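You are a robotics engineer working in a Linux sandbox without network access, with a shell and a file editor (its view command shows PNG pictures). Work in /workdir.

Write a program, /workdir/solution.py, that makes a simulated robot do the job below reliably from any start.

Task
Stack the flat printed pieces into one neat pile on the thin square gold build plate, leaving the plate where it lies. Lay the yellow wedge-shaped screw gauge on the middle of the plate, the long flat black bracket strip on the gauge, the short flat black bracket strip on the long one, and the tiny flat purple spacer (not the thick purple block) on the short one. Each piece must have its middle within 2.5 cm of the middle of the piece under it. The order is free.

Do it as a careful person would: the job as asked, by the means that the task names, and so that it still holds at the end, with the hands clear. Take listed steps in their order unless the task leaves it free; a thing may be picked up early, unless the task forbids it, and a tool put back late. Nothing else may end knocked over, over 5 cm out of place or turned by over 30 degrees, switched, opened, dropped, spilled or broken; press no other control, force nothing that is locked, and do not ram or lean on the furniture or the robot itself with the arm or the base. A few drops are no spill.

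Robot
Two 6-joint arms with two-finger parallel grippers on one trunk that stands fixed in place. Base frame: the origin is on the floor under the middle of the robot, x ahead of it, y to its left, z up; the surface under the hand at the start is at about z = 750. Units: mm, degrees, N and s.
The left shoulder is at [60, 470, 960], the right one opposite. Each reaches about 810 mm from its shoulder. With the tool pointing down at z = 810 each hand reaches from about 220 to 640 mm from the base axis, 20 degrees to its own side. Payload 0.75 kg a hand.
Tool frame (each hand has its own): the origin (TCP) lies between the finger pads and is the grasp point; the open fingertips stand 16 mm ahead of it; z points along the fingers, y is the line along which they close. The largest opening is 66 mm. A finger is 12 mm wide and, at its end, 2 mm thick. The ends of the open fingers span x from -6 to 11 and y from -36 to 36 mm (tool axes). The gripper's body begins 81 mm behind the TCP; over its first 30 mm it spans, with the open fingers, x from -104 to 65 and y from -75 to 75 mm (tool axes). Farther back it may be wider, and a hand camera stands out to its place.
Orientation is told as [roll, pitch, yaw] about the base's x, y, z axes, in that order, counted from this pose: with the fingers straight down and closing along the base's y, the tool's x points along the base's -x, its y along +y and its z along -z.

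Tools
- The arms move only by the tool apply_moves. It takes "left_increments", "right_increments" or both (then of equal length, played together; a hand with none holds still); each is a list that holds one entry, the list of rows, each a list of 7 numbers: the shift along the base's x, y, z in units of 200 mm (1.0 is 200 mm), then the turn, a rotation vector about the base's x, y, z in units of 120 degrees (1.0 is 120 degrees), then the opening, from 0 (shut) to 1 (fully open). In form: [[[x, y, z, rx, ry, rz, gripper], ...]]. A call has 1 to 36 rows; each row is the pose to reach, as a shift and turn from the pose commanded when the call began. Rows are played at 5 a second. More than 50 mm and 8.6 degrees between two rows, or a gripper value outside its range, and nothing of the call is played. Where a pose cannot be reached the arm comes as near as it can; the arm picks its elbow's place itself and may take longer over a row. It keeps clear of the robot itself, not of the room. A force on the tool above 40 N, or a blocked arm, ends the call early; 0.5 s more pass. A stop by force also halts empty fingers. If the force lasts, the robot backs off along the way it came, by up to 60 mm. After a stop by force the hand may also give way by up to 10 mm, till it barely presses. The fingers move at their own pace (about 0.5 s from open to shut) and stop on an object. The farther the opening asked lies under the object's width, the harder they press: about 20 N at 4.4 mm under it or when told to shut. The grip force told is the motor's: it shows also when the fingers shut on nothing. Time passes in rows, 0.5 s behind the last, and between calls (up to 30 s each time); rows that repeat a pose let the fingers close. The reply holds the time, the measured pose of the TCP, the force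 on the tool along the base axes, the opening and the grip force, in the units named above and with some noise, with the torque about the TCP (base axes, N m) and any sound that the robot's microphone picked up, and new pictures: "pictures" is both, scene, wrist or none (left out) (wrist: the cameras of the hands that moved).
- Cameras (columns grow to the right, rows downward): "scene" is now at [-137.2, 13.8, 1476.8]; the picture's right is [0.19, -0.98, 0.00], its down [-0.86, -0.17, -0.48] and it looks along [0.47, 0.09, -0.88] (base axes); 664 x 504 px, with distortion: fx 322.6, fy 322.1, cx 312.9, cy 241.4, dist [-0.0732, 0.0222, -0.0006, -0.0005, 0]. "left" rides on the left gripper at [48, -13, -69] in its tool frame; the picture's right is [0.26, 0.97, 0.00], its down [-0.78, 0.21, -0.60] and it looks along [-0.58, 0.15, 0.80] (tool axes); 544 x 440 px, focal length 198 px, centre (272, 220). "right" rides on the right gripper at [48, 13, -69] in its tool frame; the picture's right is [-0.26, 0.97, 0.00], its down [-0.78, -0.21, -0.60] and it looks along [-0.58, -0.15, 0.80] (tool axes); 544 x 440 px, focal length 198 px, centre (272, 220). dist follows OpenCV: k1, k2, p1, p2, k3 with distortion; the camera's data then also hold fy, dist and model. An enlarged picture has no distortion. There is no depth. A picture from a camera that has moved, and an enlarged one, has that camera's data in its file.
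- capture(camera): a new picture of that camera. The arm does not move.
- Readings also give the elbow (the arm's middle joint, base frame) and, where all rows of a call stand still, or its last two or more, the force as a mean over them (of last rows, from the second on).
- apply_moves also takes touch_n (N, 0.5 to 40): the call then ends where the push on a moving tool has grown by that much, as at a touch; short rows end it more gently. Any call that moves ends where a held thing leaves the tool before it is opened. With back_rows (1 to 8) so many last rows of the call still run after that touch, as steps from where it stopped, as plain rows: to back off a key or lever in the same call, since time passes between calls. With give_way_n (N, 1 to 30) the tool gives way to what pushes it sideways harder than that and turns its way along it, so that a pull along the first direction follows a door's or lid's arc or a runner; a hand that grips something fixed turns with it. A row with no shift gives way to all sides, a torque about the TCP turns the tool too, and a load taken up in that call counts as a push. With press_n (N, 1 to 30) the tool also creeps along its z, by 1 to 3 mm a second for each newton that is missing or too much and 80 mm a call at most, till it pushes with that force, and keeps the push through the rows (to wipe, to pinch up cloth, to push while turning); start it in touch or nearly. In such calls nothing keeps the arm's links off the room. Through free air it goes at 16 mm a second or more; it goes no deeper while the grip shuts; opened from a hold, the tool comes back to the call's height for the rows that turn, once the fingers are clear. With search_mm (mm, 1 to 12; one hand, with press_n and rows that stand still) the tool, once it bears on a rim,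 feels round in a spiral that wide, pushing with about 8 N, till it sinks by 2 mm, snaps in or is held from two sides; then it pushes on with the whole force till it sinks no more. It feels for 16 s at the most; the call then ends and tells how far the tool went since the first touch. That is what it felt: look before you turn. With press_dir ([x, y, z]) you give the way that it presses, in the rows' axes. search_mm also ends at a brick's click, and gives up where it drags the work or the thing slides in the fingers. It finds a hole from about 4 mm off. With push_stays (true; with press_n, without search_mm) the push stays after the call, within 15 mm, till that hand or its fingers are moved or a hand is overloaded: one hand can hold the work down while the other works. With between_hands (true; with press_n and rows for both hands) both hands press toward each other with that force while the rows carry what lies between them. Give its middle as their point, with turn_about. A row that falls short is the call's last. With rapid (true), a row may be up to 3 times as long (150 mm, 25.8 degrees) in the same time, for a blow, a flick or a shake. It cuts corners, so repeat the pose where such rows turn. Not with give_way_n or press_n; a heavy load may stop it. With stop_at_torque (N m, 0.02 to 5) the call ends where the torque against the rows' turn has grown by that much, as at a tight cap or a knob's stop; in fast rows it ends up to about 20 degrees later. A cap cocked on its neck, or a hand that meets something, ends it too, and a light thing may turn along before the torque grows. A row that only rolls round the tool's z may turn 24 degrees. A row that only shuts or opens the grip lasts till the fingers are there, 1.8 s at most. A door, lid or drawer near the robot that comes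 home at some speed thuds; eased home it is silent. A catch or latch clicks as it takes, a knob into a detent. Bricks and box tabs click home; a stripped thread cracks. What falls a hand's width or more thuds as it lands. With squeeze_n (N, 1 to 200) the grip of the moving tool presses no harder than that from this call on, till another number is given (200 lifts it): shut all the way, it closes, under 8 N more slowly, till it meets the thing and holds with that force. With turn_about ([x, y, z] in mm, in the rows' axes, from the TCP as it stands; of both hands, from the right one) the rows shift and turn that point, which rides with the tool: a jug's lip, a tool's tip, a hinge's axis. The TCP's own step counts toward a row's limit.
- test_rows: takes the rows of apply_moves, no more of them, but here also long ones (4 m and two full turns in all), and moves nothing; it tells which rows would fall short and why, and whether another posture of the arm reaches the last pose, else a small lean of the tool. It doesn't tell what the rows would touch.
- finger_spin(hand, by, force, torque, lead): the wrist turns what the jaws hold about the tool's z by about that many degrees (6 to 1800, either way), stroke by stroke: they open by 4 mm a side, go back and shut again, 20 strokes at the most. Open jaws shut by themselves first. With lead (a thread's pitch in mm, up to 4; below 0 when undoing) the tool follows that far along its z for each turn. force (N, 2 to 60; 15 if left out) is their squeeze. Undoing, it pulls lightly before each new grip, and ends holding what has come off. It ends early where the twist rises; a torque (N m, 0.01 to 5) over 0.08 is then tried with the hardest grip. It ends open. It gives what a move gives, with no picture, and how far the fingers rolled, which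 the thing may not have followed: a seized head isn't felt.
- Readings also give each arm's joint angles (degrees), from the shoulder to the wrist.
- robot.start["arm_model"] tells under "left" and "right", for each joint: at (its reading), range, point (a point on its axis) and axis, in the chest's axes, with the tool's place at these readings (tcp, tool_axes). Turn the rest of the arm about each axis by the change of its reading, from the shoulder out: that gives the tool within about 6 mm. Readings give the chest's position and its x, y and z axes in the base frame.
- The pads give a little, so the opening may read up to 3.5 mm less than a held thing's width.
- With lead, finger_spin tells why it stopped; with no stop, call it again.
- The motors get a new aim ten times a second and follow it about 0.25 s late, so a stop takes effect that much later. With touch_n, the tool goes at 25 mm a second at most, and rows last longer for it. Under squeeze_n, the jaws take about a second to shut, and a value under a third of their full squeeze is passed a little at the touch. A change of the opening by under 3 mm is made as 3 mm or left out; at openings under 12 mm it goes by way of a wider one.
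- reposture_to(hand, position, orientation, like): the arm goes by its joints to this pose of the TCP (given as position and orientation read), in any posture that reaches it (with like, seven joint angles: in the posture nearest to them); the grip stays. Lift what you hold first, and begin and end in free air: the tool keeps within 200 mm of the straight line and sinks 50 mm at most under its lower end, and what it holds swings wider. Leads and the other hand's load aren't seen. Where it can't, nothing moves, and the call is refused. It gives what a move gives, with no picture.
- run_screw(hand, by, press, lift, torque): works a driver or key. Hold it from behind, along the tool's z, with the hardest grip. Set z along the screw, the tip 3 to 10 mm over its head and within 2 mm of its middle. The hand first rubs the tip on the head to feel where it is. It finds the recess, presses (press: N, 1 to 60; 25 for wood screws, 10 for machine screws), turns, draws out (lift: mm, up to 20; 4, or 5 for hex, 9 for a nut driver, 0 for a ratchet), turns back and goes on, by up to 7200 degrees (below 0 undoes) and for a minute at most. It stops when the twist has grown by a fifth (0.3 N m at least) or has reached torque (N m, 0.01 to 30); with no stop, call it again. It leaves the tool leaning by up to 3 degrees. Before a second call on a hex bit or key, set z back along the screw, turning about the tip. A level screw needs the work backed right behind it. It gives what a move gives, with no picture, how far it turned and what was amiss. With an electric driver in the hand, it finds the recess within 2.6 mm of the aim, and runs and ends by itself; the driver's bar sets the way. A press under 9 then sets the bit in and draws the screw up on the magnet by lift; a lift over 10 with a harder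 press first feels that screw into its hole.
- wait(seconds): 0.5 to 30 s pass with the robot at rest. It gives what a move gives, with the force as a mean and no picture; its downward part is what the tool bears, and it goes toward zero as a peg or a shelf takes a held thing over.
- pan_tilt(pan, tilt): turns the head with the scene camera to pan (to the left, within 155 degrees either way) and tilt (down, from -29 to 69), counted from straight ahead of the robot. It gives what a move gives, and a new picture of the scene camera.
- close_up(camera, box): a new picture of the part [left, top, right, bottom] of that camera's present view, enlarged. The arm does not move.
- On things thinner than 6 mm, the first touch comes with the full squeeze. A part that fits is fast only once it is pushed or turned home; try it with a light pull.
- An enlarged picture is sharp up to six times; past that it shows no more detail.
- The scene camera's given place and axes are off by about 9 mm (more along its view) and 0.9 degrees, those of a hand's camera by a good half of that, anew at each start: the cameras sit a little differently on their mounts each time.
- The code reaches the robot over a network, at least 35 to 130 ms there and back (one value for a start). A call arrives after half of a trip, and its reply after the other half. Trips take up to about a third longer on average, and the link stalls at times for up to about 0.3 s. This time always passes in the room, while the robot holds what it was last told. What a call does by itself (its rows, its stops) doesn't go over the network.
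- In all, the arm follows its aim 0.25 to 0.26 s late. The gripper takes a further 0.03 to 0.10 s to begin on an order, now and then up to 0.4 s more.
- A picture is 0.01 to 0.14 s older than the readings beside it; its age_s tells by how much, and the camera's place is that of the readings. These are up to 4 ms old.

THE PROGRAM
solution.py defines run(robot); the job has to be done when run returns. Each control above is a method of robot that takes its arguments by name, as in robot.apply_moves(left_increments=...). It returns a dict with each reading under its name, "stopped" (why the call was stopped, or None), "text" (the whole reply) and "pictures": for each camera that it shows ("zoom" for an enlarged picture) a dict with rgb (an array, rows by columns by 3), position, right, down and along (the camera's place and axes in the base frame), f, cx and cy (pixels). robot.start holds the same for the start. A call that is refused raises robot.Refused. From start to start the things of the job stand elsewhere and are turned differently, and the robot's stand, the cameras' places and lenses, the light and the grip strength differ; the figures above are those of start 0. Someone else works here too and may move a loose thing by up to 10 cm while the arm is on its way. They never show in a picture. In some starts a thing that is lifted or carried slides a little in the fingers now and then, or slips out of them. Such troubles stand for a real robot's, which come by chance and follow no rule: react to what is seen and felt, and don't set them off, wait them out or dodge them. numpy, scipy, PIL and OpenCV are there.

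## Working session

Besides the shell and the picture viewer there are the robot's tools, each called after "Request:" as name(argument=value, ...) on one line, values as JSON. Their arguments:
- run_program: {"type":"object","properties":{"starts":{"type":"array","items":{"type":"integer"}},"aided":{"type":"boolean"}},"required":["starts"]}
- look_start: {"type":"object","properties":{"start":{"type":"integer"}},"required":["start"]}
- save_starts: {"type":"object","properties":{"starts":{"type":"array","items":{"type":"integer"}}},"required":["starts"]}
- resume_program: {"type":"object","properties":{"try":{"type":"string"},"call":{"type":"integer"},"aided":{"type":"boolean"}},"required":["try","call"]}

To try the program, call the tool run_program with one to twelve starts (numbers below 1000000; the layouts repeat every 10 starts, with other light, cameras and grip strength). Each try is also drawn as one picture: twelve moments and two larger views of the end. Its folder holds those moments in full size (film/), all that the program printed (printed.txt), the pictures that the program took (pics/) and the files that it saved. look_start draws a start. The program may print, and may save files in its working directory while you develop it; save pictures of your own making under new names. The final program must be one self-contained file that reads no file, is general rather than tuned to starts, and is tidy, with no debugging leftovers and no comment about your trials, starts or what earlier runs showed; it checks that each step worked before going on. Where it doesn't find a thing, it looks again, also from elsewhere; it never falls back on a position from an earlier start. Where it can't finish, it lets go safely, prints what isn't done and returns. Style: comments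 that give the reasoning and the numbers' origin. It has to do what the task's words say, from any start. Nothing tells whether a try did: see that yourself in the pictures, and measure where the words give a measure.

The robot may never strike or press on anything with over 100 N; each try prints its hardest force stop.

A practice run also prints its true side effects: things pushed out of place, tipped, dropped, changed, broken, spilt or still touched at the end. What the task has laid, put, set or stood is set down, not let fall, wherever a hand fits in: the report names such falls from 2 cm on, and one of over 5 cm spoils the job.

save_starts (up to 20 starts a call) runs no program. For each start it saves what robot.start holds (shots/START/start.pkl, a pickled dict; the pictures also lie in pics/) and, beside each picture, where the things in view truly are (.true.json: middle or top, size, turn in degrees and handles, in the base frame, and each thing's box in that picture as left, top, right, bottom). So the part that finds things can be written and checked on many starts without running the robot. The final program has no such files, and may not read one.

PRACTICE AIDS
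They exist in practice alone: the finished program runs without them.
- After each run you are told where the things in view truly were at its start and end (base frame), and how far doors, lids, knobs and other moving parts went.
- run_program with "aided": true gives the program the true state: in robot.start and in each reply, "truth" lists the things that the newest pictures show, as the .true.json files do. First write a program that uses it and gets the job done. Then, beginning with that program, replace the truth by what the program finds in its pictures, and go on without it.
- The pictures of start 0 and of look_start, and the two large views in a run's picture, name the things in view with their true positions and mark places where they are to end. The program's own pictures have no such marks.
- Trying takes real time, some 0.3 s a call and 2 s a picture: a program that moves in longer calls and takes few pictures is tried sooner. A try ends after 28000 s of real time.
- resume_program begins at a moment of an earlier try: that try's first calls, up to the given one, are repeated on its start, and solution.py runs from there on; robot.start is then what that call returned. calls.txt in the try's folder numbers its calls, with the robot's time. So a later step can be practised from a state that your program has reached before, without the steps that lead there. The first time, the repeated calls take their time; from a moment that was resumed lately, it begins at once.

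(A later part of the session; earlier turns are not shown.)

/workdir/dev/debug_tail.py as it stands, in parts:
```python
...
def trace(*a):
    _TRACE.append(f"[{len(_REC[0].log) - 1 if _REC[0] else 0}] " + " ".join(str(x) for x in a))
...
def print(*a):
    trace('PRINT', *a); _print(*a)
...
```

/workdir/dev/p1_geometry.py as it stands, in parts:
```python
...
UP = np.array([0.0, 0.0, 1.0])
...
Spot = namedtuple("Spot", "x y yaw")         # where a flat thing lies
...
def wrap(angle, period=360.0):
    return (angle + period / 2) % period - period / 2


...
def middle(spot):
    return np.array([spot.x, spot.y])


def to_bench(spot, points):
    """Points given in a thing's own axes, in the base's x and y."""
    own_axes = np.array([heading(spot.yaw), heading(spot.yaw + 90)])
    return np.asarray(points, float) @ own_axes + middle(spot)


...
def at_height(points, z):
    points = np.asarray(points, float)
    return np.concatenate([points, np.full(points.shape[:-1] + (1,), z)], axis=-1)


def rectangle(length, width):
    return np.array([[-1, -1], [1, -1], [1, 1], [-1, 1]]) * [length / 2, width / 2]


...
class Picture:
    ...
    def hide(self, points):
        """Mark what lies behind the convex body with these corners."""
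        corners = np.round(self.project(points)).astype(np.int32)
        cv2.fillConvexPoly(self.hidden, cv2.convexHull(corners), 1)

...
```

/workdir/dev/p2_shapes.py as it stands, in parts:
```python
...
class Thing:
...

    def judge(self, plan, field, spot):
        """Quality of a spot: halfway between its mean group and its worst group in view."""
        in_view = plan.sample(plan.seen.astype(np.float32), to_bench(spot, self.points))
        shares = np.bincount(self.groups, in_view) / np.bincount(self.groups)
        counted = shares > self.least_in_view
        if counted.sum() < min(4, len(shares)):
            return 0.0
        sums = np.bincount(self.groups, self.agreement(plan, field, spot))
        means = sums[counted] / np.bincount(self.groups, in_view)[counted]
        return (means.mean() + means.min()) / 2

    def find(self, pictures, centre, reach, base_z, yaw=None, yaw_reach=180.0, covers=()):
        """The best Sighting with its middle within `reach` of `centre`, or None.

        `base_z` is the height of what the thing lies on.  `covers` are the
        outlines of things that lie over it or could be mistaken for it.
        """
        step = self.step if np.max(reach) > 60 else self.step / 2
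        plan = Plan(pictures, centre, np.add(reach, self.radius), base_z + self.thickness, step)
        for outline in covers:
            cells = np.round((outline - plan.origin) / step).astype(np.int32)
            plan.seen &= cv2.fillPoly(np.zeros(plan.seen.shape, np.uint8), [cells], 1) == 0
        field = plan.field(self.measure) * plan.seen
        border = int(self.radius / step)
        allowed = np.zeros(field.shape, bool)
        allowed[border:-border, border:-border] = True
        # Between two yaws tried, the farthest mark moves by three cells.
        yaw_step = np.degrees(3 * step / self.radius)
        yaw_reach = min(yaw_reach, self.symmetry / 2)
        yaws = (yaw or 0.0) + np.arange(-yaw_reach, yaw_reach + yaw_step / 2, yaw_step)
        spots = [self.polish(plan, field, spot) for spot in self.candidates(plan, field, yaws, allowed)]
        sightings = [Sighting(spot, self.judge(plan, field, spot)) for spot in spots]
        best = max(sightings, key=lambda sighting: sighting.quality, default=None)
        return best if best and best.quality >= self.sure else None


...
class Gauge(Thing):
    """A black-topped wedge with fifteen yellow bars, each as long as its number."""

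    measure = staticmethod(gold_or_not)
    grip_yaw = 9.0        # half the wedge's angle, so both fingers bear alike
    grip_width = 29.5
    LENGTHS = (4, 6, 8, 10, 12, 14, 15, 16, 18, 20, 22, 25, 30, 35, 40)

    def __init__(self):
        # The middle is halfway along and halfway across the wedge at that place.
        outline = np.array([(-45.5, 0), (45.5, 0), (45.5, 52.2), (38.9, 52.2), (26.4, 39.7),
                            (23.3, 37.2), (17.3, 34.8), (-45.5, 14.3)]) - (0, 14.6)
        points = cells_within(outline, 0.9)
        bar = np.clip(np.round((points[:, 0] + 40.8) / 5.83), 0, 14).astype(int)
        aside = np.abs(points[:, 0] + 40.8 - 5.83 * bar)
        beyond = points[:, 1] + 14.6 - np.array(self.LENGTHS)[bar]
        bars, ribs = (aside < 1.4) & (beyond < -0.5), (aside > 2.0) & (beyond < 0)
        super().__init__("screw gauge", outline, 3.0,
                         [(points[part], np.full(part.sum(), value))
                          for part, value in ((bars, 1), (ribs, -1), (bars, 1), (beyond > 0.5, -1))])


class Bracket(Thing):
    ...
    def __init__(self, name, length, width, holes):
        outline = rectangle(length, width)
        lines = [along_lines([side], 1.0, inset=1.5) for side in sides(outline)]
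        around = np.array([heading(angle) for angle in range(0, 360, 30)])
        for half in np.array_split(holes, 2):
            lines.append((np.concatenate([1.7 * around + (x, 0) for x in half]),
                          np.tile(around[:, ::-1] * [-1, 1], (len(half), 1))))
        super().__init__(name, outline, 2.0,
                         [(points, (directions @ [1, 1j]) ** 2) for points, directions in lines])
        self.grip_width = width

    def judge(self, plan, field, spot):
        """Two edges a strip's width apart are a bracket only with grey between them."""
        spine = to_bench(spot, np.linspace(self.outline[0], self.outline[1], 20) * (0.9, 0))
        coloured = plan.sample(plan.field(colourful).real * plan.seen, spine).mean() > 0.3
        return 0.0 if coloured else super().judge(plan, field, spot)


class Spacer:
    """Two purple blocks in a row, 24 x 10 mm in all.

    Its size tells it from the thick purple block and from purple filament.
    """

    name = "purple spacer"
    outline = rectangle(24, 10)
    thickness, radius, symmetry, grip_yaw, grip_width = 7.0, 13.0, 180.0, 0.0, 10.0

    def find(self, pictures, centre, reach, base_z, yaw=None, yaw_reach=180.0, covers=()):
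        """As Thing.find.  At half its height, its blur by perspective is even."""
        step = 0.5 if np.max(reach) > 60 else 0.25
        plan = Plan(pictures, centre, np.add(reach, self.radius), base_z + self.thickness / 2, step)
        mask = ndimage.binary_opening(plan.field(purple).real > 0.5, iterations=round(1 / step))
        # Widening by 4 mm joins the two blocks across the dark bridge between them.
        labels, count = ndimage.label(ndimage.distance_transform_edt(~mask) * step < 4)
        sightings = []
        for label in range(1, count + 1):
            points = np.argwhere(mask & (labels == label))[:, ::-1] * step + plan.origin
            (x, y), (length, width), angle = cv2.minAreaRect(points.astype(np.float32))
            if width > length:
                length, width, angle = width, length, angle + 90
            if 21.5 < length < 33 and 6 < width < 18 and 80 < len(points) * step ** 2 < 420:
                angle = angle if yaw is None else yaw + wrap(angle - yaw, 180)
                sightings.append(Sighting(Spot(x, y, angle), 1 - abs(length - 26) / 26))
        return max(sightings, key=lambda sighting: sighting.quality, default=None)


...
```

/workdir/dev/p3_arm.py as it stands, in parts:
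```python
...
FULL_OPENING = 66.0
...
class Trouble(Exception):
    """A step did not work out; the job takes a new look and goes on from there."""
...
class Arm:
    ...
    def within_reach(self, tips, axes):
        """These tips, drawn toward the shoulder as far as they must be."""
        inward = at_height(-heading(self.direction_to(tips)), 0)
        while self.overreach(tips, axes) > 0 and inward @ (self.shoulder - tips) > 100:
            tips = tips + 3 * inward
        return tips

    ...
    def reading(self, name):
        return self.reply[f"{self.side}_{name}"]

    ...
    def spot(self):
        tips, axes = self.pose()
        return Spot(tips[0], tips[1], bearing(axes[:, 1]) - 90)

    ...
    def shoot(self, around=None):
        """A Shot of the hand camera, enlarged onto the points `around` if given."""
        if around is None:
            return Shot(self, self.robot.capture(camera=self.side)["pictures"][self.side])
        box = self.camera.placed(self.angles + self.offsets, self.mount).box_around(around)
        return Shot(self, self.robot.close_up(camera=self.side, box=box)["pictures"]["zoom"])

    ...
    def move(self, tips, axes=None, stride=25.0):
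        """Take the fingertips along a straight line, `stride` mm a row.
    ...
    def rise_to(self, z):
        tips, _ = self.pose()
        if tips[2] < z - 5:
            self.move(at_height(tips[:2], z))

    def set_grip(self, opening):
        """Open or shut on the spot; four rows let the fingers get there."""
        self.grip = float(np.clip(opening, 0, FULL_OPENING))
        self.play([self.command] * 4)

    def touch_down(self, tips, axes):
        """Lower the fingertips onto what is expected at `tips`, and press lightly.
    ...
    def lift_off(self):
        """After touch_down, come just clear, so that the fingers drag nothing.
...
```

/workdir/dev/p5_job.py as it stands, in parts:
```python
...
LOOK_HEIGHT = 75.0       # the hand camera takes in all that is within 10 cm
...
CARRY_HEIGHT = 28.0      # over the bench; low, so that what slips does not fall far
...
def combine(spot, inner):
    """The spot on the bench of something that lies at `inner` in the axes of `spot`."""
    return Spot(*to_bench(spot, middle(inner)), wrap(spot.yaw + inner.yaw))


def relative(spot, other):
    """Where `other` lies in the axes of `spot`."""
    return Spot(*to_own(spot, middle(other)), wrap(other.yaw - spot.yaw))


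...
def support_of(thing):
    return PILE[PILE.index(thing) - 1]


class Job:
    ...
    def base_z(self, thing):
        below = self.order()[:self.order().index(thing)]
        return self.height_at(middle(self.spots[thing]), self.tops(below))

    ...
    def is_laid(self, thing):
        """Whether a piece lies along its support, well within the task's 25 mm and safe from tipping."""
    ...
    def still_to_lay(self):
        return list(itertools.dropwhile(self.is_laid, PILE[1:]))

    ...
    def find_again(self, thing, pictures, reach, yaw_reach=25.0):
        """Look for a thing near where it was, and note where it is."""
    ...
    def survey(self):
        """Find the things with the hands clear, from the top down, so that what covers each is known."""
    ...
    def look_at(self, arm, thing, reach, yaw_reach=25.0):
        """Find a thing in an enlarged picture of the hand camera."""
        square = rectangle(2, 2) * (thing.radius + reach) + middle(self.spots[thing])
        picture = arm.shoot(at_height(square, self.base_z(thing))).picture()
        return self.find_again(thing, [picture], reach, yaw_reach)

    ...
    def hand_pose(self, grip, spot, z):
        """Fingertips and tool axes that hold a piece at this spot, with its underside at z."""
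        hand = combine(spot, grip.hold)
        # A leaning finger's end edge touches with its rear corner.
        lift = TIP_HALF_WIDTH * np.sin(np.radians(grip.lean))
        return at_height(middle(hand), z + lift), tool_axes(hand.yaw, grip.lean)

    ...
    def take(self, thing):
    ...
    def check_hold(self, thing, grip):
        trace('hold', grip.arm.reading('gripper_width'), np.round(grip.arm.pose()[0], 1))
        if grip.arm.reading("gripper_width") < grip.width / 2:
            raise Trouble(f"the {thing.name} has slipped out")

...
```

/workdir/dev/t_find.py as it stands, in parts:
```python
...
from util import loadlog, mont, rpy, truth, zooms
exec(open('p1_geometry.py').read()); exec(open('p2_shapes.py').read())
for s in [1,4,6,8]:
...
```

```bash
cd /workdir/dev; cat p5_job.py
```

```text
# ---------------------------------------------------------------------------
# The job.
# ---------------------------------------------------------------------------

# Heights of the fingertips over what they are going for.
LOOK_HEIGHT = 75.0       # the hand camera takes in all that is within 10 cm
HOVER_HEIGHT = 22.0      # over a complete pile (15 mm), with room for the arm's sag
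CARRY_HEIGHT = 28.0      # over the bench; low, so that what slips does not fall far

# The part of the bench within the arms' reach, and six enlargements that cover it.
BENCH_MIDDLE, BENCH_REACH = np.array([400.0, 0.0]), np.array([220.0, 440.0])
TILES = list(itertools.product((290, 480), (280, 0, -280)))
TILE = rectangle(230, 310)

LEANS = range(0, 31, 3)  # leaning the fingers ahead gains about 4 mm of reach a degree
ATTEMPTS = 12

# How a piece is to be taken: `hold` is the hand's spot in the piece's own axes,
# `goal_yaw` the hand's yaw over the pile.
Grip = namedtuple("Grip", "arm hold width margin lean goal_yaw")


def combine(spot, inner):
    """The spot on the bench of something that lies at `inner` in the axes of `spot`."""
    return Spot(*to_bench(spot, middle(inner)), wrap(spot.yaw + inner.yaw))


def relative(spot, other):
    """Where `other` lies in the axes of `spot`."""
    return Spot(*to_own(spot, middle(other)), wrap(other.yaw - spot.yaw))


def distance(spot, other):
    return np.linalg.norm(middle(spot) - middle(other))


def support_of(thing):
    return PILE[PILE.index(thing) - 1]


class Job:
    def __init__(self, robot):
        self.robot = robot
        self.arms = [Arm(robot, "left"), Arm(robot, "right")]
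        self.bench_z = BENCH_Z
        self.scene_mount = np.zeros(6)
        self.calibrated = False
        self.spots = {}          # where things were last seen
        self.last_taken = SPACER
        self.held = None         # the grip, and where the piece came from, while it is carried

    # -- what lies where

    def order(self):
        """The things as they may lie on each other, from the bottom up: what
        was carried last is on top even if it fell somewhere."""
        return sorted(PILE, key=lambda thing: thing is self.last_taken)

    def outline(self, thing):
        return to_bench(self.spots[thing], thing.outline)

    def tops(self, things):
        """Outline and height of each of these things, given from the bottom up."""
        tops = []
        for thing in filter(self.spots.get, things):
            z = self.height_at(middle(self.spots[thing]), tops)
            tops.append((self.outline(thing), z + thing.thickness))
        return tops

    def height_at(self, point, tops):
        return max([self.bench_z] + [z for outline, z in tops if gap_to(outline, point) < 0])

    def base_z(self, thing):
        below = self.order()[:self.order().index(thing)]
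        return self.height_at(middle(self.spots[thing]), self.tops(below))

    def covers(self, thing):
        """Outlines of the pieces that may lie on a thing, a millimetre oversize."""
        above = self.order()[self.order().index(thing) + 1:]
        return [to_bench(self.spots[other], other.outline + np.sign(other.outline))
                for other in filter(self.spots.get, above)]

    def is_laid(self, thing):
        """Whether a piece lies along its support, well within the task's 25 mm and safe from tipping."""
        support = support_of(thing)
        if thing not in self.spots or support not in self.spots:
            return False
        place = relative(self.spots[support], self.spots[thing])
        askew = 0 if support is PLATE else wrap(place.yaw - support.grip_yaw, 180)
        return (np.linalg.norm(middle(place)) < 12 and abs(askew) < 25
                and gap_to(support.outline, middle(place)) < -2.5)

    def still_to_lay(self):
        return list(itertools.dropwhile(self.is_laid, PILE[1:]))

    # -- looking

    def clear_away(self, but=None):
        for arm in self.arms:
            if arm is not but:
                arm.park()

    def scene_views(self):
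        """Enlargements of the whole bench, with the hands out of the way."""
        self.clear_away()
        whole = scene_picture(self.robot.pan_tilt(pan=0, tilt=56)["pictures"]["scene"], self.scene_mount)
        boxes = [whole.box_around(at_height(TILE + tile, self.bench_z)) for tile in TILES]
        return [self.robot.close_up(camera="scene", box=box)["pictures"]["zoom"] for box in boxes]

    def view_plate(self, arm, plate):
        """Shots of the plate in four postures, between which every joint turns, and of the fingers."""
        yaw = arm.direction_to(middle(plate))

        def go(back, height, twist=0):
            axes = tool_axes(yaw + twist * arm.outward)
            tips = at_height(middle(plate) - back * heading(yaw), BENCH_Z + height)
            arm.move(arm.within_reach(tips, axes), axes)

        arm.set_grip(40)
        go(0, 165)
        plate_shots = [arm.shoot()]
        # The scene camera's guess may be 4 cm out; the fingers must come over the plate.
        sighting = PLATE.find([plate_shots[0].picture()], middle(plate), 150, BENCH_Z)
        if not sighting:
            raise Trouble(f"the {arm.side} hand does not see the plate")
        plate = sighting.spot
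        arm.measure_slack()
        go(35, 55)
        plate_shots.append(arm.shoot())
        finger_shots = [arm.shoot_fingers()]
        arm.set_grip(20)
        finger_shots.append(arm.shoot_fingers())
        arm.set_grip(FULL_OPENING)
        arm.mount = find_mount(finger_shots)
        for posture in ((0, 110, -50), (170, 130, 90)):
            go(*posture)
            plate_shots.append(arm.shoot())
        arm.park()
        return plate, plate_shots, finger_shots

    def calibrate(self, scene_views):
        pictures = [Picture(data) for data in scene_views]
        sighting = PLATE.find(pictures, BENCH_MIDDLE, BENCH_REACH, BENCH_Z)
        plate = sighting.spot if sighting else Spot(*BENCH_MIDDLE, 0)
        plate_shots, finger_shots = {}, {}
        for arm in self.arms:
            plate, plate_shots[arm], finger_shots[arm] = self.view_plate(arm, plate)
        plate, self.bench_z, self.scene_mount = calibrate(self.arms, plate_shots, finger_shots,
                                                          scene_views, plate)
        self.spots = {PLATE: plate}
        self.calibrated = True

    def find_again(self, thing, pictures, reach, yaw_reach=25.0):
        """Look for a thing near where it was, and note where it is."""
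        spot = self.spots[thing]
        sighting = thing.find(pictures, middle(spot), reach, self.base_z(thing), spot.yaw, yaw_reach,
                              self.covers(thing))
        trace('again', thing.name, reach, np.round(spot, 1), round(self.base_z(thing), 1), '->', sighting and (np.round(sighting.spot, 1), round(sighting.quality, 2)))
        if sighting:
            self.spots[thing] = sighting.spot
        return bool(sighting)

    def find_anywhere(self, thing, pictures, centre=BENCH_MIDDLE, reach=BENCH_REACH):
        sighting = thing.find(pictures, centre, reach, self.bench_z, covers=self.covers(thing))
        trace('anywhere', thing.name, sighting and (np.round(sighting.spot, 1), round(sighting.quality, 2)))
        if sighting:
            self.spots[thing] = sighting.spot
        return bool(sighting)

    def search_by_hand(self, thing):
        """Look over the bench with the hand cameras, which see what the scene camera cannot."""
        for arm in self.arms:
            self.clear_away(but=arm)
            arm.grip = FULL_OPENING
            for x, y in ((280, 370), (450, 370), (450, 220), (280, 220), (280, 70), (450, 70)):
                point, axes = np.array([x, y * arm.outward]), tool_axes(0)
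                arm.move(arm.within_reach(at_height(point + (40, 0), self.bench_z + 140), axes), axes)
                shot = arm.shoot(at_height(point + rectangle(250, 250), self.bench_z))
                if self.find_anywhere(thing, [shot.picture()], point, 100):
                    return
        raise Trouble(f"the {thing.name} is not to be seen")

    def survey(self):
        """Find the things with the hands clear, from the top down, so that what covers each is known."""
        views = self.scene_views()
        if not self.calibrated:
            self.calibrate(views)
        pictures = [scene_picture(data, self.scene_mount) for data in views]
        unmoved, newly_found = [], []
        for thing in reversed(self.order()):
            before = self.spots.get(thing)
            if before and self.find_again(thing, pictures, 12):
                if distance(before, self.spots[thing]) < 5:
                    unmoved.append(thing)
            elif before and any(gap_to(self.outline(thing), middle(self.spots[other])) < 0 for other in unmoved):
                # Little of it shows, but it cannot have left from under a piece that has not moved.
                unmoved.append(thing)
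            else:
                self.spots.pop(thing, None)
                if self.find_anywhere(thing, pictures):
                    newly_found.append(thing)
        # Only now is it known at what height each of these lies.
        for thing in newly_found:
            self.find_again(thing, pictures, 12)
        for thing in [PLATE] + self.still_to_lay()[:1]:
            if thing not in self.spots:
                self.search_by_hand(thing)

    def look_at(self, arm, thing, reach, yaw_reach=25.0):
        """Find a thing in an enlarged picture of the hand camera."""
        square = rectangle(2, 2) * (thing.radius + reach) + middle(self.spots[thing])
        picture = arm.shoot(at_height(square, self.base_z(thing))).picture()
        return self.find_again(thing, [picture], reach, yaw_reach)

    # -- planning

    def pile_yaw(self, thing):
        """Each piece is laid along the one under it.  The gauge sets that line:
        square to the plate, unless both arms reach the middle better at another angle."""
        support = support_of(thing)
        if support is not PLATE:
            return self.spots[support].yaw + support.grip_yaw
        plate = self.spots[PLATE]
        tips = at_height(middle(plate), self.bench_z)

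        def cost(yaw):
            leans = [min((lean for lean in LEANS if arm.overreach(tips, tool_axes(yaw, lean)) < 0), default=90)
                     for arm in self.arms]
            return max(leans) + abs(wrap(yaw - plate.yaw, 90)) / 15 + abs(yaw) / 100

        return min((wrap(plate.yaw + angle, 180) for angle in range(0, 180, 10)), key=cost)

    def holds(self, thing):
        """The ways to pinch a piece: cost, the hand's spot in its axes, its width there, and
        the margin by which each finger comes down beside it."""
        spot, base_z = self.spots[thing], self.base_z(thing)
        tops = self.tops([other for other in self.order() if other is not thing])
        ways = [(abs(shift) / 10, shift, 0) for shift in (0, 8, -8, 16, -16, 26, -26)
                if abs(shift) < thing.radius / 2]
        for cost, shift, twist in ways + [(3, 0, 90)]:
            line = Spot(*(shift * heading(thing.grip_yaw)), thing.grip_yaw + twist)
            chord = [y for y in np.arange(-60, 60, 0.25) if gap_to(thing.outline, to_bench(line, (0, y))) < 0]
            width, hold = chord[-1] - chord[0], combine(line, Spot(0, (chord[0] + chord[-1]) / 2, 0))

            def highest(gaps):
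                points = [(x, side * (width / 2 + gap)) for x in (-7, 0, 7) for side in (1, -1) for gap in gaps]
                return max(self.height_at(point, tops) for point in to_bench(combine(spot, hold), points))

            for margin in (6.0, 4.5, 3.0, 2.0):
                # Anything higher than the piece's underside is in the fingers' way, and
                # fingers that land lower would take the piece's support with it.
                misfit = max(0, highest(np.arange(0.5, margin + 4)) - base_z)
                misfit += max(0, base_z - highest([margin + 1]))
                if width + 2 * margin <= FULL_OPENING:
                    yield cost + 1.5 * (6 - margin) + 20 * misfit / thing.thickness, hold, width, margin

    def plan_grip(self, thing, goal):
        """The best hold, arm and lean.  The lean is the same at both ends, so the piece stays level."""
        _, hold, width, margin = min(self.holds(thing), key=lambda way: way[0])
        options = []
        for arm, flip, goal_flip in itertools.product(self.arms, (0, 180), (0, 180)):
            turned = Spot(hold.x, hold.y, hold.yaw + flip)
            ends = [combine(self.spots[thing], turned), combine(combine(goal, Spot(0, 0, goal_flip)), turned)]
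            twists = [wrap(end.yaw - arm.direction_to(middle(end))) for end in ends]
            leans = [lean for lean in LEANS if all(
                arm.overreach(at_height(middle(end), self.bench_z), tool_axes(end.yaw, lean)) < 0 for end in ends)]
            # The last joint turns 175 degrees either way from the arm's own line.
            if leans and np.abs(twists).max() < 150:
                cost = (leans[0] + np.abs(twists).sum() / 40 + abs(twists[0] - twists[1]) / 40
                        + abs(wrap(ends[0].yaw - arm.spot().yaw)) / 200 - arm.outward * ends[0].y / 50)
                options.append((cost, Grip(arm, turned, width, margin, leans[0], ends[1].yaw)))
        if not options:
            raise Trouble(f"neither arm reaches both the {thing.name} and the pile")
        return min(options, key=lambda option: option[0])[1]

    def goal(self, thing):
        return Spot(*middle(self.spots[support_of(thing)]), self.pile_yaw(thing) - thing.grip_yaw)

    # -- handling

    def hand_pose(self, grip, spot, z):
        """Fingertips and tool axes that hold a piece at this spot, with its underside at z."""
        hand = combine(spot, grip.hold)
        # A leaning finger's end edge touches with its rear corner.
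        lift = TIP_HALF_WIDTH * np.sin(np.radians(grip.lean))
        return at_height(middle(hand), z + lift), tool_axes(hand.yaw, grip.lean)

    def approach(self, thing):
        """Come down over a piece in stages, looking at each, as it may be moved meanwhile."""
        height = LOOK_HEIGHT
        for _ in range(8):
            grip = self.plan_grip(thing, self.goal(thing))
            arm, before = grip.arm, self.spots[thing]
            trace('grip', thing.name, arm.side, np.round(grip.hold, 1), grip[2:])
            self.clear_away(but=arm)
            tips, axes = self.hand_pose(grip, before, self.base_z(thing) + height)
            arm.rise_to(tips[2])
            arm.grip = FULL_OPENING if height == LOOK_HEIGHT else grip.width + 2 * grip.margin
            if height == LOOK_HEIGHT:
                arm.move(arm.within_reach(tips, axes), axes)
                if not self.look_at(arm, thing, 25):
                    raise Trouble(f"the {thing.name} is not where it was")
            else:
                arm.move(tips, axes, stride=15)
                if not self.look_at(arm, thing, 12):
                    height = LOOK_HEIGHT
                    continue
            shift, twist = distance(before, self.spots[thing]), abs(wrap(before.yaw - self.spots[thing].yaw))
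            if height == HOVER_HEIGHT and shift < 4 and twist < 8:
                return grip
            height = HOVER_HEIGHT if shift < 25 else LOOK_HEIGHT
        raise Trouble(f"the {thing.name} does not stay in one place")

    def take(self, thing):
        grip = self.approach(thing)
        arm, base_z = grip.arm, self.base_z(thing)
        pose = self.hand_pose(grip, self.spots[thing], base_z)
        arm.touch_down(*pose)
        arm.set_grip(0)
        trace('shut', arm.reading('gripper_width'), arm.reading('grasp_force'), np.round(arm.pose()[0] - pose[0], 1))
        # The pads give by up to 3.5 mm.
        if not -4.5 < arm.reading("gripper_width") - grip.width < 3.5:
            arm.lift_off()
            arm.set_grip(grip.width + 2 * grip.margin)
            raise Trouble(f"the fingers did not close on the {thing.name}")
        del self.spots[thing]
        self.last_taken, self.held = thing, (grip, pose)
        arm.lift_off()
        arm.move(at_height(pose[0][:2], max(self.bench_z + CARRY_HEIGHT, base_z + 15)), stride=8)
        self.check_hold(thing, grip)
        return grip

    def check_hold(self, thing, grip):
        trace('hold', grip.arm.reading('gripper_width'), np.round(grip.arm.pose()[0], 1))
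        if grip.arm.reading("gripper_width") < grip.width / 2:
            raise Trouble(f"the {thing.name} has slipped out")

    def look_before_laying(self, thing, grip):
        """Hold the piece beside the pile and see both; returns the grip as it is by now."""
        arm, support = grip.arm, support_of(thing)
        goal = self.goal(thing)
        goal = min((goal, combine(goal, Spot(0, 0, 180))),
                   key=lambda spot: abs(wrap(spot.yaw + grip.hold.yaw - grip.goal_yaw)))
        tips, axes = self.hand_pose(grip, goal, self.bench_z + CARRY_HEIGHT)
        side = axes[:, 1] * np.sign(axes[:, 1] @ (arm.shoulder - tips))
        arm.move(arm.within_reach(tips + 32 * side - 10 * axes[:, 0] * (1, 1, 0), axes), axes)
        self.check_hold(thing, grip)
        hand, z = arm.spot(), arm.pose()[0][2] - (tips[2] - self.bench_z - CARRY_HEIGHT)
        carried = combine(hand, relative(grip.hold, Spot(0, 0, 0)))
        square = rectangle(2, 2) * (support.radius + 10) + middle(goal)
        corners = [*at_height(square, self.bench_z), *at_height(to_bench(carried, thing.outline), z)]
        picture = arm.shoot(corners).picture()
        sighting = thing.find([picture], middle(carried), 15, z, carried.yaw, 15)
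        trace('in hand', sighting and (np.round(relative(carried, sighting.spot), 1), round(sighting.quality, 2)))
        if sighting:
            carried = sighting.spot
            grip = grip._replace(hold=relative(carried, hand))
        picture.hide(np.concatenate([at_height(to_bench(carried, thing.outline + np.sign(thing.outline)), z + up)
                                     for up in (0, thing.thickness)]))
        if not self.find_again(support, [picture], 15):
            raise Trouble(f"the {support.name} is not where it was")
        return grip

    def set_down(self, grip, tips, axes):
        arm = grip.arm
        arm.move(at_height(tips[:2], max(arm.pose()[0][2], tips[2] + 14)), axes)
        arm.touch_down(tips, axes)
        arm.lift_off()
        trace('eased', np.round(arm.pose()[0] - tips, 1), arm.reading('gripper_width'))
        arm.set_grip(grip.width + 12)
        self.held = None
        trace('opened', np.round(arm.pose()[0] - tips, 1))
        arm.move(arm.pose()[0] + 15 * UP, stride=5)
        trace('risen', np.round(arm.pose()[0] - tips, 1))

    def lay(self, thing, grip):
        grip = self.look_before_laying(thing, grip)
        arm, support = grip.arm, support_of(thing)
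        goal = self.goal(thing)
        goal = min((goal, combine(goal, Spot(0, 0, 180))),
                   key=lambda spot: abs(wrap(spot.yaw + grip.hold.yaw - grip.goal_yaw)))
        tips, axes = self.hand_pose(grip, goal, self.base_z(support) + support.thickness)
        self.set_down(grip, tips, axes)
        self.spots[thing] = goal
        arm.grip = FULL_OPENING
        arm.move(arm.within_reach(tips + 45 * UP, axes), axes)
        if not (self.look_at(arm, thing, 15) and self.is_laid(thing)):
            raise Trouble(f"the {thing.name} does not lie in the middle of the {support.name}")

    def let_go(self):
        """After a mishap: put back what is still held, and lift the fingers clear."""
        if self.held:
            (grip, pose), self.held = self.held, None
            if grip.arm.reading("gripper_width") > grip.width / 2:
                self.set_down(grip, *pose)
        for arm in self.arms:
            arm.rise_to(self.bench_z + LOOK_HEIGHT)


def run(robot):
    job = Job(robot)
    for attempt in range(ATTEMPTS):
        try:
            job.let_go()
            job.survey()
            if not job.still_to_lay():
                print("The pile is complete.")
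                return
            for thing in itertools.takewhile(job.spots.get, job.still_to_lay()):
                job.lay(thing, job.take(thing))
        except (Trouble, robot.Refused) as trouble:
            print(f"Taking a new look: {trouble}.")
    print("Not done: still to be laid are", ", ".join(thing.name for thing in job.still_to_lay()))
```

```bash
cd /workdir/dev; cat debug_tail.py build.py off.py tr.sh; ls /workdir/runs
```

```text
import pickle, time, traceback
np.set_printoptions(suppress=True, linewidth=220, precision=2)
_TRACE = []
_REC = [None]
def trace(*a):
    _TRACE.append(f"[{len(_REC[0].log) - 1 if _REC[0] else 0}] " + " ".join(str(x) for x in a))
class Rec:
    def __init__(s, robot):
        s._r = robot; s.log = [('start', {}, robot.start)]; s.start = robot.start; s.Refused = robot.Refused; s.last = {}
    def __getattr__(s, n):
        f = getattr(s._r, n)
        def call(**kw):
            j = _JOB[0]
            if j: _SNAP[len(s.log) - 1] = dict(arms=[(a.offsets, a.mount, a.command, a.grip, a.lead.copy(), a.free_command, a.parked, a.slack) for a in j.arms], bench_z=j.bench_z, scene_mount=j.scene_mount, calibrated=j.calibrated, last=j.last_taken.name, spots={t.name: tuple(p) for t, p in j.spots.items()})
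            r = f(**kw); s.log.append((n, kw, r))
            if r.get('stopped'): trace('STOPPED', r['stopped'])
            t = r.get('truth')
            if t:
                for x in (t.get('things', t) if isinstance(t, dict) else t):
                    if x['name'] in [p.name for p in PILE]:
                        v = (x['centre'], x.get('yaw'), x.get('tilt'), x.get('foot_top_z'))
                        if s.last.get(x['name']) != v: trace('   TRUTH', x['name'], *v)
                        s.last[x['name']] = v
            return r
        return call
RESUME = None
EXPERIMENT = None
_JOB = [None]; _SNAP = {}
_init = Job.__init__
def _job_init(job, robot):
    if RESUME:
        log = pickle.load(open(f'/workdir/runs/{RESUME[0]}/log.pkl', 'rb')); st = pickle.load(open(f'/workdir/runs/{RESUME[0]}/snap.pkl', 'rb'))[RESUME[1]]
        now = robot.start; robot.start = log[0][2]; robot.log[0] = log[0]
    _init(job, robot); _JOB[0] = job
    if RESUME:
        last = [r for n, k, r in log[:RESUME[1] + 1] if 'clock' in r][-1]
        for a, v in zip(job.arms, st['arms']):
            a.offsets, a.mount, a.command, a.grip, a.lead, a.free_command, a.parked, a.slack = v; a.take_reply(now if 'clock' in now else last)
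        job.bench_z, job.scene_mount, job.calibrated = st['bench_z'], st['scene_mount'], st['calibrated']
        names = {t.name: t for t in PILE}; job.last_taken = names[st['last']]; job.spots = {names[n]: Spot(*p) for n, p in st['spots'].items()}
Job.__init__ = _job_init
_FINDS = []
def _wrap(cls):
    f = cls.find
    def find(self, pictures, *a, **kw):
        r = f(self, pictures, *a, **kw)
        rec = _REC[0]
        _FINDS.append(dict(call=len(rec.log) - 1, name=self.name, pics=[(p.data, p.place, p.axes, np.packbits(p.hidden)) for p in pictures], a=a, kw=kw, r=r and (tuple(r.spot), r.quality), truth=dict(rec.last)))
        return r
    cls.find = find
_wrap(Thing); _wrap(Spacer)
_run = run
if EXPERIMENT: exec(open(f'/workdir/dev/{EXPERIMENT}.py').read())
_print = print
def print(*a):
    trace('PRINT', *a); _print(*a)
def run(robot):
    robot = _REC[0] = Rec(robot)
    t0 = time.time()
    try: _run(robot)
    except Exception: trace(traceback.format_exc()); _print(traceback.format_exc()[-600:])
    finally:
        trace('real time', round(time.time() - t0), 'clock', [r['clock'] for n, k, r in robot.log if 'clock' in r][-1])
        open('trace.txt', 'w').write("\n".join(_TRACE) + "\n")
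        pickle.dump(robot.log, open('log.pkl', 'wb')); pickle.dump(_SNAP, open('snap.pkl', 'wb')); pickle.dump(_FINDS, open('finds.pkl', 'wb'))
import sys,re
parts=['p0_head','p1_geometry','p2_shapes','p3_arm','p4_calib','p5_job']
src=[open(f'/workdir/dev/{p}.py').read().strip('\n') for p in parts]
s=src[0]+'\n\n'+'\n\n\n'.join(src[1:])+'\n'
if 'final' in sys.argv:
    s=''.join(l for l in s.splitlines(True) if not l.lstrip().startswith('trace('))
    assert 'trace' not in s
else:
    s+='\n\n'+open('/workdir/dev/debug_tail.py').read()
for a in sys.argv[1:]:
    if '=' in a:
        k,v=a.split('='); s=re.sub(rf'^{k} = .*$',f'{k} = {v}',s,flags=re.M)
open('/workdir/solution.py','w').write(s); compile(s,'solution.py','exec'); print(len(s.splitlines()),'lines')
import time, sys, pickle
sys.path.insert(0,'/workdir/dev')
from util import loadlog, mont, rpy, truth, zooms
import numpy as np; np.set_printoptions(suppress=True, linewidth=200, precision=2)
VERB=[True]
def trace(*a):
    if VERB[0]: print(*a)
for f in ['p1_geometry','p2_shapes','p3_arm','p4_calib','p5_job']: exec(compile(open('/workdir/dev/'+f+'.py').read(),f,'exec'))
class Fake: pass
_C={}
def restore(run, call):
    """job as it was just before `call`, and the picture that call returned"""
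    if run not in _C: _C.clear(); _C[run]=loadlog(run), pickle.load(open(f'/workdir/runs/{run}/snap.pkl','rb'))
    log,snap=_C[run]; st=snap[call-1]; rb=Fake(); rb.start=log[0][2]; job=Job(rb)
    last=[r for n,k,r in log[:call] if 'clock' in r][-1]
    for a,v in zip(job.arms,st['arms']): a.offsets,a.mount,a.command,a.grip=v[:4]; a.take_reply(last)
    job.bench_z,job.scene_mount=st['bench_z'],st['scene_mount']
    names={t.name:t for t in PILE}; job.last_taken=names[st.get('last',SPACER.name)]; job.spots={names[n]:Spot(*p) for n,p in st['spots'].items()}
    n,kw,r=log[call]; pic=None
    if n in('close_up','capture'):
        data=list(r['pictures'].values())[0]
        pic=scene_picture(data,job.scene_mount) if kw['camera']=='scene' else Shot(job.arms[kw['camera']=='right'],data).picture()
    return job,pic,log
def draw(pic,job=None,things=(),gamma=.6,extra=()):
    im=(255*(pic.rgb[:,:,::-1]/255)**gamma).astype(np.uint8).copy()
    cv2.drawContours(im,cv2.findContours(pic.hidden,cv2.RETR_LIST,cv2.CHAIN_APPROX_NONE)[0],-1,(0,0,255),1)
    for t in things:
        for p in pic.project(at_height(job.outline(t),job.base_z(t)+t.thickness)): cv2.circle(im,tuple(int(v) for v in np.round(p)),2,(0,255,0),-1)
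    for P in extra:
        for p in pic.project(P): cv2.circle(im,tuple(int(v) for v in np.round(p)),2,(255,0,255),-1)
    return im
#!/bin/bash
# usage: tr.sh run [grep -E pattern] 
grep -v "   J" /workdir/runs/$1/trace.txt | sed 's/np.float64//g; s/array//g; s/flat bracket//; s/screw //; s/purple //' | tr -s ' ' | grep -E "${2:-.}" | cut -c1-${3:-170}
002_start0
003_start1
003_start4
003_start6
003_start8
004_start0
005_start0
006_start0
006_start3
007_start0
007_start5
008_start0
009_start0
009_start5
```

```bash
cd /workdir/dev; python3 - <<'E'
import re
s=open('p2_shapes.py').read()
s=s.replace('''    def judge(self, plan, field, spot):
        """Quality of a spot: halfway between its mean group and its worst group in view."""''','''    def judge(self, plan, field, spot, whole):
        """Quality of a spot: halfway between its mean group and its worst group in view.

        With `whole`, every group must be in view: the end of the long bracket
        would pass for a half-hidden short one.
        """''')
s=s.replace("if counted.sum() < min(4, len(shares)):","if counted.sum() < (len(shares) if whole else min(4, len(shares))):")
s=s.replace("self.judge(plan, field, spot))","self.judge(plan, field, spot, whole=yaw is None))")
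s=s.replace('''    def judge(self, plan, field, spot):
        """Two edges''','''    def judge(self, plan, field, spot, whole):
        """Two edges''')
s=s.replace("super().judge(plan, field, spot)","super().judge(plan, field, spot, whole)")
s=s.replace("    grip_width = 29.5\n","").replace("        self.grip_width = width\n","")
s=s.replace("thickness, radius, symmetry, grip_yaw, grip_width = 7.0, 13.0, 180.0, 0.0, 10.0","thickness, radius, grip_yaw = 7.0, 13.0, 0.0")
open('p2_shapes.py','w').write(s)

s=open('p5_job.py').read()
old=s[s.index("    def look_before_laying"):]
new='''    def laying_spot(self, thing, grip):
        """The piece's goal, turned end for end if that is how the hand brings it."""
        goal = self.goal(thing)
        return min((goal, combine(goal, Spot(0, 0, 180))),
                   key=lambda spot: abs(wrap(spot.yaw + grip.hold.yaw - grip.goal_yaw)))

    def look_before_laying(self, thing, grip):
        """Hold the piece beside the pile and see both; returns the grip as it is by now."""
        arm, support, goal = grip.arm, support_of(thing), self.laying_spot(thing, grip)
        tips, axes = self.hand_pose(grip, goal, self.bench_z + CARRY_HEIGHT)
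        side = axes[:, 1] * np.sign(axes[:, 1] @ (arm.shoulder - tips))
        arm.move(arm.within_reach(tips + 32 * side - 10 * axes[:, 0] * (1, 1, 0), axes), axes)
        self.check_hold(thing, grip)
        hand, z = arm.spot(), arm.pose()[0][2] - (tips[2] - self.bench_z - CARRY_HEIGHT)
        carried = combine(hand, relative(grip.hold, Spot(0, 0, 0)))
        square = rectangle(2, 2) * (support.radius + 10) + middle(goal)
        corners = [*at_height(square, self.bench_z), *at_height(to_bench(carried, thing.outline), z)]
        picture = arm.shoot(corners).picture()
        sighting = thing.find([picture], middle(carried), 15, z, carried.yaw, 15)
        trace('in hand', sighting and (np.round(relative(carried, sighting.spot), 1), round(sighting.quality, 2)))
        if sighting:
            carried = sighting.spot
            grip = grip._replace(hold=relative(carried, hand))
        picture.hide(np.concatenate([at_height(to_bench(carried, thing.outline + np.sign(thing.outline)), z + up)
                                     for up in (0, thing.thickness)]))
        if not self.find_again(support, [picture], 15):
            raise Trouble(f"the {support.name} is not where it was")
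        return grip

    def set_down(self, grip, tips, axes):
        """Lower a piece till it lies, let go of it there and draw the fingers up."""
        arm = grip.arm
        arm.move(at_height(tips[:2], max(arm.pose()[0][2], tips[2] + 14)), axes)
        arm.touch_down(tips, axes)
        arm.lift_off()
        trace('eased', np.round(arm.pose()[0] - tips, 1), arm.reading('gripper_width'))
        arm.set_grip(grip.width + 12)
        self.held = None
        trace('opened', np.round(arm.pose()[0] - tips, 1))
        arm.move(arm.pose()[0] + 15 * UP, stride=5)
        trace('risen', np.round(arm.pose()[0] - tips, 1))

    def lay(self, thing, grip):
        grip = self.look_before_laying(thing, grip)
        arm, support, goal = grip.arm, support_of(thing), self.laying_spot(thing, grip)
        tips, axes = self.hand_pose(grip, goal, self.base_z(support) + support.thickness)
        self.set_down(grip, tips, axes)
        self.spots[thing] = goal
        arm.grip = FULL_OPENING
        arm.move(arm.within_reach(tips + 45 * UP, axes), axes)
        if not (self.look_at(arm, thing, 15) and self.is_laid(thing)):
            raise Trouble(f"the {thing.name} does not lie in the middle of the {support.name}")

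    def let_go(self):
        """After a mishap: put what is still held back where it came from, and lift the fingers clear."""
        if self.held:
            grip, pose = self.held
            if grip.arm.reading("gripper_width") > grip.width / 2:
                self.set_down(grip, *pose)
            self.held = None
        for arm in self.arms:
            arm.rise_to(self.bench_z + LOOK_HEIGHT)


def run(robot):
    job = Job(robot)
    # The last round only lets go and looks.
    for rounds_left in range(ROUNDS, -1, -1):
        try:
            job.let_go()
            job.survey()
            if not job.still_to_lay():
                print("The pile is complete.")
                return
            if rounds_left:
                for thing in itertools.takewhile(job.spots.get, job.still_to_lay()):
                    job.lay(thing, job.take(thing))
        except (Trouble, robot.Refused) as trouble:
            print(f"Taking a new look: {trouble}.")
    print("Not done. Still to be laid:", ", ".join(thing.name for thing in job.still_to_lay()))
'''
s=s.replace(old,new).replace("ATTEMPTS = 12","ROUNDS = 14")
open('p5_job.py','w').write(s)
E
grep -n "grip_width\|symmetry" p*.py; python3 build.py ROUNDS=5
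```

```text
p2_shapes.py:102:    symmetry = 360.0      # the turn after which it looks the same
p2_shapes.py:188:        yaw_reach = min(yaw_reach, self.symmetry / 2)
p2_shapes.py:248:    symmetry = 180.0
1416 lines
```

Request:
run_program(starts=[1,2,7,8], aided=true)

```text
start 1: the program ran to its end; ended at 315 s after 237 calls; force stops 1, the hardest at 40 N; side effects: strap is still touched; picture: runs/010_start1/film.png
truly, at the start (base frame, mm): screw gauge middle [362.0, 145.0, 751.0], turned -90.0 degrees; gold build plate middle [321.0, -62.0, 751.0], turned 88.0 degrees; long flat bracket middle [402.0, -170.0, 751.0], turned 0.0 degrees; short flat bracket middle [420.0, 136.0, 751.0], turned 0.0 degrees; purple spacer middle [357.0, -315.0, 753.0], turned -158.0 degrees; kitchen scale tare button middle [511.0, -308.0, 769.0], slid to -0.0 (shut 0.0, open 2.0); sanding block middle [520.0, 70.0, 765.0], turned -86.0 degrees; sponge middle [520.0, -80.0, 766.0]; kitchen scale middle [595.0, -250.0, 759.0], turned -88.0 degrees; brass brush middle [547.0, 220.0, 756.0], turned -5.0 degrees; pliers middle [487.0, -471.0, 758.0], turned -86.0 degrees; filament end middle [609.0, 145.0, 752.0], turned -96.0 degrees; press handle middle [621.0, -470.0, 954.0], slid to -0.0 (shut 0.0, open 58.0); iron's lead middle [669.0, -426.0, 972.0]; short hex key middle [663.0, 118.0, 751.0], turned -102.0 degrees; lid middle [750.0, -230.0, 913.0], turned -90.0 degrees
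truly, at the end (base frame, mm): screw gauge middle [327.0, -67.0, 753.0], turned -18.0 degrees; gold build plate middle [321.0, -62.0, 751.0], turned 88.0 degrees; long flat bracket middle [328.0, -78.0, 755.0], turned -7.0 degrees; short flat bracket middle [298.0, 400.0, 980.0], turned -3.0 degrees; purple spacer middle [357.0, -315.0, 753.0], turned -158.0 degrees; pliers middle [487.0, -471.0, 758.0], turned -86.0 degrees; kitchen scale tare button middle [511.0, -308.0, 769.0], slid to -0.0 (shut 0.0, open 2.0); press handle middle [621.0, -470.0, 954.0], slid to -0.0 (shut 0.0, open 58.0); iron's lead middle [669.0, -426.0, 972.0]; brass brush middle [547.0, 220.0, 756.0], turned -5.0 degrees; printed block middle [550.0, -610.0, 760.0], turned -90.0 degrees; kitchen scale middle [595.0, -250.0, 759.0], turned -88.0 degrees; glue stick middle [495.0, -740.0, 798.0], turned -90.0 degrees; insert press switch middle [672.0, -511.0, 792.0], turned to -12.0 degrees (shut -12.0, open 12.0)
truly, parts that move: kitchen scale tare button slides from 0 (shut) to 2 (open) mm: -0 at the start, -0 to -0 on the way, -0 at the end; press handle slides from 0 (shut) to 58 (open) mm: -0 at the start, -0 to -0 on the way, -0 at the end; insert press switch turns from -12 (shut) to 12 (open) degrees: -12 at the start, -12 to -12 on the way, -12 at the end; second left parts cabinet drawer slides from 0 (shut) to 125 (open) mm: 0 at the start, 0 to 0 on the way, 0 at the end; large brass insert slides from 0 (shut) to 6 (open) mm: 0 at the start, 0 to 0 on the way, 0 at the end
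Taking a new look: the screw gauge is not to be seen.
Taking a new look: the screw gauge does not lie in the middle of the gold build plate.
Taking a new look: the left arm was stopped: stopped in row 1 (left hand): the force on the tool passed its limit at 40 N (the readings are from after the stop); the commanded pose is now the measured one.
Taking a new look: the fingers did not close on the screw gauge.
Taking a new look: the screw gauge is not where it was.
Not done. Still to be laid: screw gauge, long flat bracket, short flat bracket, purple spacer

start 2: the program ran to its end; ended at 338 s after 265 calls; force stops 0; side effects: none; picture: runs/010_start2/film.png
truly, at the start (base frame, mm): screw gauge middle [378.0, 237.0, 751.0], turned -90.0 degrees; gold build plate middle [314.0, -55.0, 751.0], turned -103.0 degrees; long flat bracket middle [336.0, -177.0, 751.0], turned 0.0 degrees; short flat bracket middle [363.0, 76.0, 751.0], turned 0.0 degrees; purple spacer middle [409.0, -318.0, 753.0], turned -144.0 degrees; sanding block middle [520.0, 120.0, 765.0], turned -86.0 degrees; kitchen scale tare button middle [511.0, -258.0, 769.0], slid to -0.0 (shut 0.0, open 2.0); brass brush middle [547.0, 270.0, 756.0], turned -5.0 degrees; sponge middle [520.0, -30.0, 766.0]; kitchen scale middle [595.0, -200.0, 759.0], turned -88.0 degrees; short hex key middle [663.0, 168.0, 751.0], turned -102.0 degrees; pliers middle [487.0, -422.0, 758.0], turned -86.0 degrees; lab beaker middle [670.0, 40.0, 797.0], turned -90.0 degrees; press handle middle [621.0, -420.0, 954.0], slid to -0.0 (shut 0.0, open 58.0); long hex key middle [709.0, 214.0, 751.0], turned -65.0 degrees; iron's lead middle [669.0, -376.0, 972.0]
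truly, at the end (base frame, mm): screw gauge middle [322.0, -44.0, 753.0], turned -23.0 degrees; gold build plate middle [314.0, -55.0, 751.0], turned -103.0 degrees; long flat bracket middle [327.0, -47.0, 755.0], turned -4.0 degrees; short flat bracket middle [324.0, -44.0, 758.0], turned -4.0 degrees; purple spacer middle [323.0, -44.0, 763.0], turned 175.0 degrees; pliers middle [487.0, -422.0, 758.0], turned -86.0 degrees; press handle middle [621.0, -420.0, 954.0], slid to -0.0 (shut 0.0, open 58.0); kitchen scale tare button middle [511.0, -258.0, 769.0], slid to -0.0 (shut 0.0, open 2.0); iron's lead middle [669.0, -376.0, 972.0]; brass brush middle [547.0, 270.0, 756.0], turned -5.0 degrees; printed block middle [550.0, -560.0, 760.0], turned -90.0 degrees; glue stick middle [495.0, -690.0, 798.0], turned -90.0 degrees; printed block middle [550.0, -640.0, 760.0], turned -90.0 degrees; sanding block middle [520.0, 120.0, 765.0], turned -86.0 degrees; kitchen scale middle [595.0, -200.0, 759.0], turned -88.0 degrees; insert press switch middle [671.0, -461.0, 792.0], turned to -12.0 degrees (shut -12.0, open 12.0)
truly, parts that move: kitchen scale tare button slides from 0 (shut) to 2 (open) mm: -0 at the start, -0 to -0 on the way, -0 at the end; press handle slides from 0 (shut) to 58 (open) mm: -0 at the start, -0 to -0 on the way, -0 at the end; insert press switch turns from -12 (shut) to 12 (open) degrees: -12 at the start, -12 to -12 on the way, -12 at the end
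Taking a new look: the long flat bracket is not where it was.
The pile is complete.

start 7: the program ran to its end; ended at 373 s after 279 calls; force stops 0; side effects: none; picture: runs/010_start7/film.png
truly, at the start (base frame, mm): screw gauge middle [314.0, 186.0, 751.0], turned -90.0 degrees; gold build plate middle [329.0, -20.0, 751.0], turned -20.0 degrees; long flat bracket middle [338.0, -286.0, 751.0], turned 0.0 degrees; short flat bracket middle [311.0, 129.0, 751.0], turned 0.0 degrees; purple spacer middle [396.0, -245.0, 753.0], turned -159.0 degrees; kitchen scale tare button middle [511.0, -258.0, 769.0], slid to -0.0 (shut 0.0, open 2.0); sanding block middle [520.0, 120.0, 765.0], turned -86.0 degrees; sponge middle [520.0, -30.0, 766.0]; kitchen scale middle [595.0, -200.0, 759.0], turned -88.0 degrees; pliers middle [487.0, -422.0, 758.0], turned -86.0 degrees; press handle middle [621.0, -420.0, 954.0], slid to -0.0 (shut 0.0, open 58.0); iron's lead middle [669.0, -376.0, 972.0]; brass brush middle [547.0, 270.0, 756.0], turned -5.0 degrees; lid middle [750.0, -180.0, 913.0], turned -90.0 degrees; lab beaker middle [670.0, 40.0, 797.0], turned -90.0 degrees; printed cup middle [690.0, -60.0, 785.0], turned -90.0 degrees
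truly, at the end (base frame, mm): screw gauge middle [327.0, -9.0, 753.0], turned -32.0 degrees; gold build plate middle [328.0, -25.0, 751.0], turned -20.0 degrees; long flat bracket middle [326.0, -26.0, 755.0], turned -23.0 degrees; short flat bracket middle [324.0, -24.0, 758.0], turned -23.0 degrees; purple spacer middle [320.0, -24.0, 763.0], turned 158.0 degrees; pliers middle [487.0, -422.0, 758.0], turned -86.0 degrees; press handle middle [621.0, -420.0, 954.0], slid to -0.0 (shut 0.0, open 58.0); kitchen scale tare button middle [511.0, -258.0, 769.0], slid to -0.0 (shut 0.0, open 2.0); iron's lead middle [669.0, -376.0, 972.0]; brass brush middle [547.0, 270.0, 756.0], turned -5.0 degrees; printed block middle [550.0, -560.0, 760.0], turned -90.0 degrees; glue stick middle [495.0, -690.0, 798.0], turned -90.0 degrees; printed block middle [550.0, -640.0, 760.0], turned -90.0 degrees; sanding block middle [520.0, 120.0, 765.0], turned -86.0 degrees; insert press switch middle [671.0, -461.0, 792.0], turned to -12.0 degrees (shut -12.0, open 12.0); kitchen scale middle [595.0, -200.0, 759.0], turned -88.0 degrees
truly, parts that move: kitchen scale tare button slides from 0 (shut) to 2 (open) mm: -0 at the start, -0 to -0 on the way, -0 at the end; press handle slides from 0 (shut) to 58 (open) mm: -0 at the start, -0 to -0 on the way, -0 at the end; insert press switch turns from -12 (shut) to 12 (open) degrees: -12 at the start, -12 to -12 on the way, -12 at the end
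Taking a new look: the screw gauge does not lie in the middle of the gold build plate.
Taking a new look: the right arm was stopped: stopped in row 10 (right hand): the held thing left the tool; the commanded pose is now the measured one.
Taking a new look: the left arm was stopped: stopped in row 5 (left hand): the held thing left the tool; the commanded pose is now the measured one.
The pile is complete.

start 8: the program ran to its end; ended at 268 s after 175 calls; force stops 0; side effects: none; picture: runs/010_start8/film.png
truly, at the start (base frame, mm): screw gauge middle [323.0, 152.0, 751.0], turned -90.0 degrees; gold build plate middle [462.0, -28.0, 751.0], turned -87.0 degrees; long flat bracket middle [500.0, -154.0, 751.0], turned 0.0 degrees; short flat bracket middle [538.0, 224.0, 751.0], turned 0.0 degrees; purple spacer middle [347.0, -344.0, 753.0], turned 152.0 degrees; sanding block middle [620.0, 120.0, 765.0], turned -86.0 degrees; sponge middle [620.0, -30.0, 766.0]; kitchen scale tare button middle [611.0, -258.0, 769.0], slid to -0.0 (shut 0.0, open 2.0); brass brush middle [647.0, 270.0, 756.0], turned -5.0 degrees
truly, at the end (base frame, mm): screw gauge middle [492.0, -7.0, 753.0], turned -42.0 degrees; gold build plate middle [462.0, -28.0, 751.0], turned -87.0 degrees; long flat bracket middle [500.0, -154.0, 751.0], turned 0.0 degrees; short flat bracket middle [538.0, 224.0, 751.0], turned 0.0 degrees; purple spacer middle [347.0, -344.0, 753.0], turned 152.0 degrees; pliers middle [587.0, -422.0, 758.0], turned -86.0 degrees; kitchen scale tare button middle [611.0, -258.0, 769.0], slid to -0.0 (shut 0.0, open 2.0); press handle middle [721.0, -420.0, 954.0], slid to -0.0 (shut 0.0, open 58.0)
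truly, parts that move: kitchen scale tare button slides from 0 (shut) to 2 (open) mm: -0 at the start, -0 to -0 on the way, -0 at the end; press handle slides from 0 (shut) to 58 (open) mm: -0 at the start, -0 to -0 on the way, -0 at the end; top grey drawer unit drawer slides from 0 (shut) to 455 (open) mm: 0 at the start, 0 to 0 on the way, 0 at the end
Taking a new look: the left arm was stopped: stopped in row 3 (left hand): the held thing left the tool; the commanded pose is now the measured one.
Taking a new look: the screw gauge is not where it was.
Taking a new look: the left arm was stopped: stopped in row 3 (left hand): the held thing left the tool; the commanded pose is now the measured one.
Taking a new look: the left arm was stopped: stopped in row 1 (left hand): the held thing left the tool; the commanded pose is now the measured one.
Taking a new look: the left arm was stopped: stopped in row 17 (left hand): the held thing left the tool; the commanded pose is now the measured one.
Not done. Still to be laid: screw gauge, long flat bracket, short flat bracket, purple spacer
```

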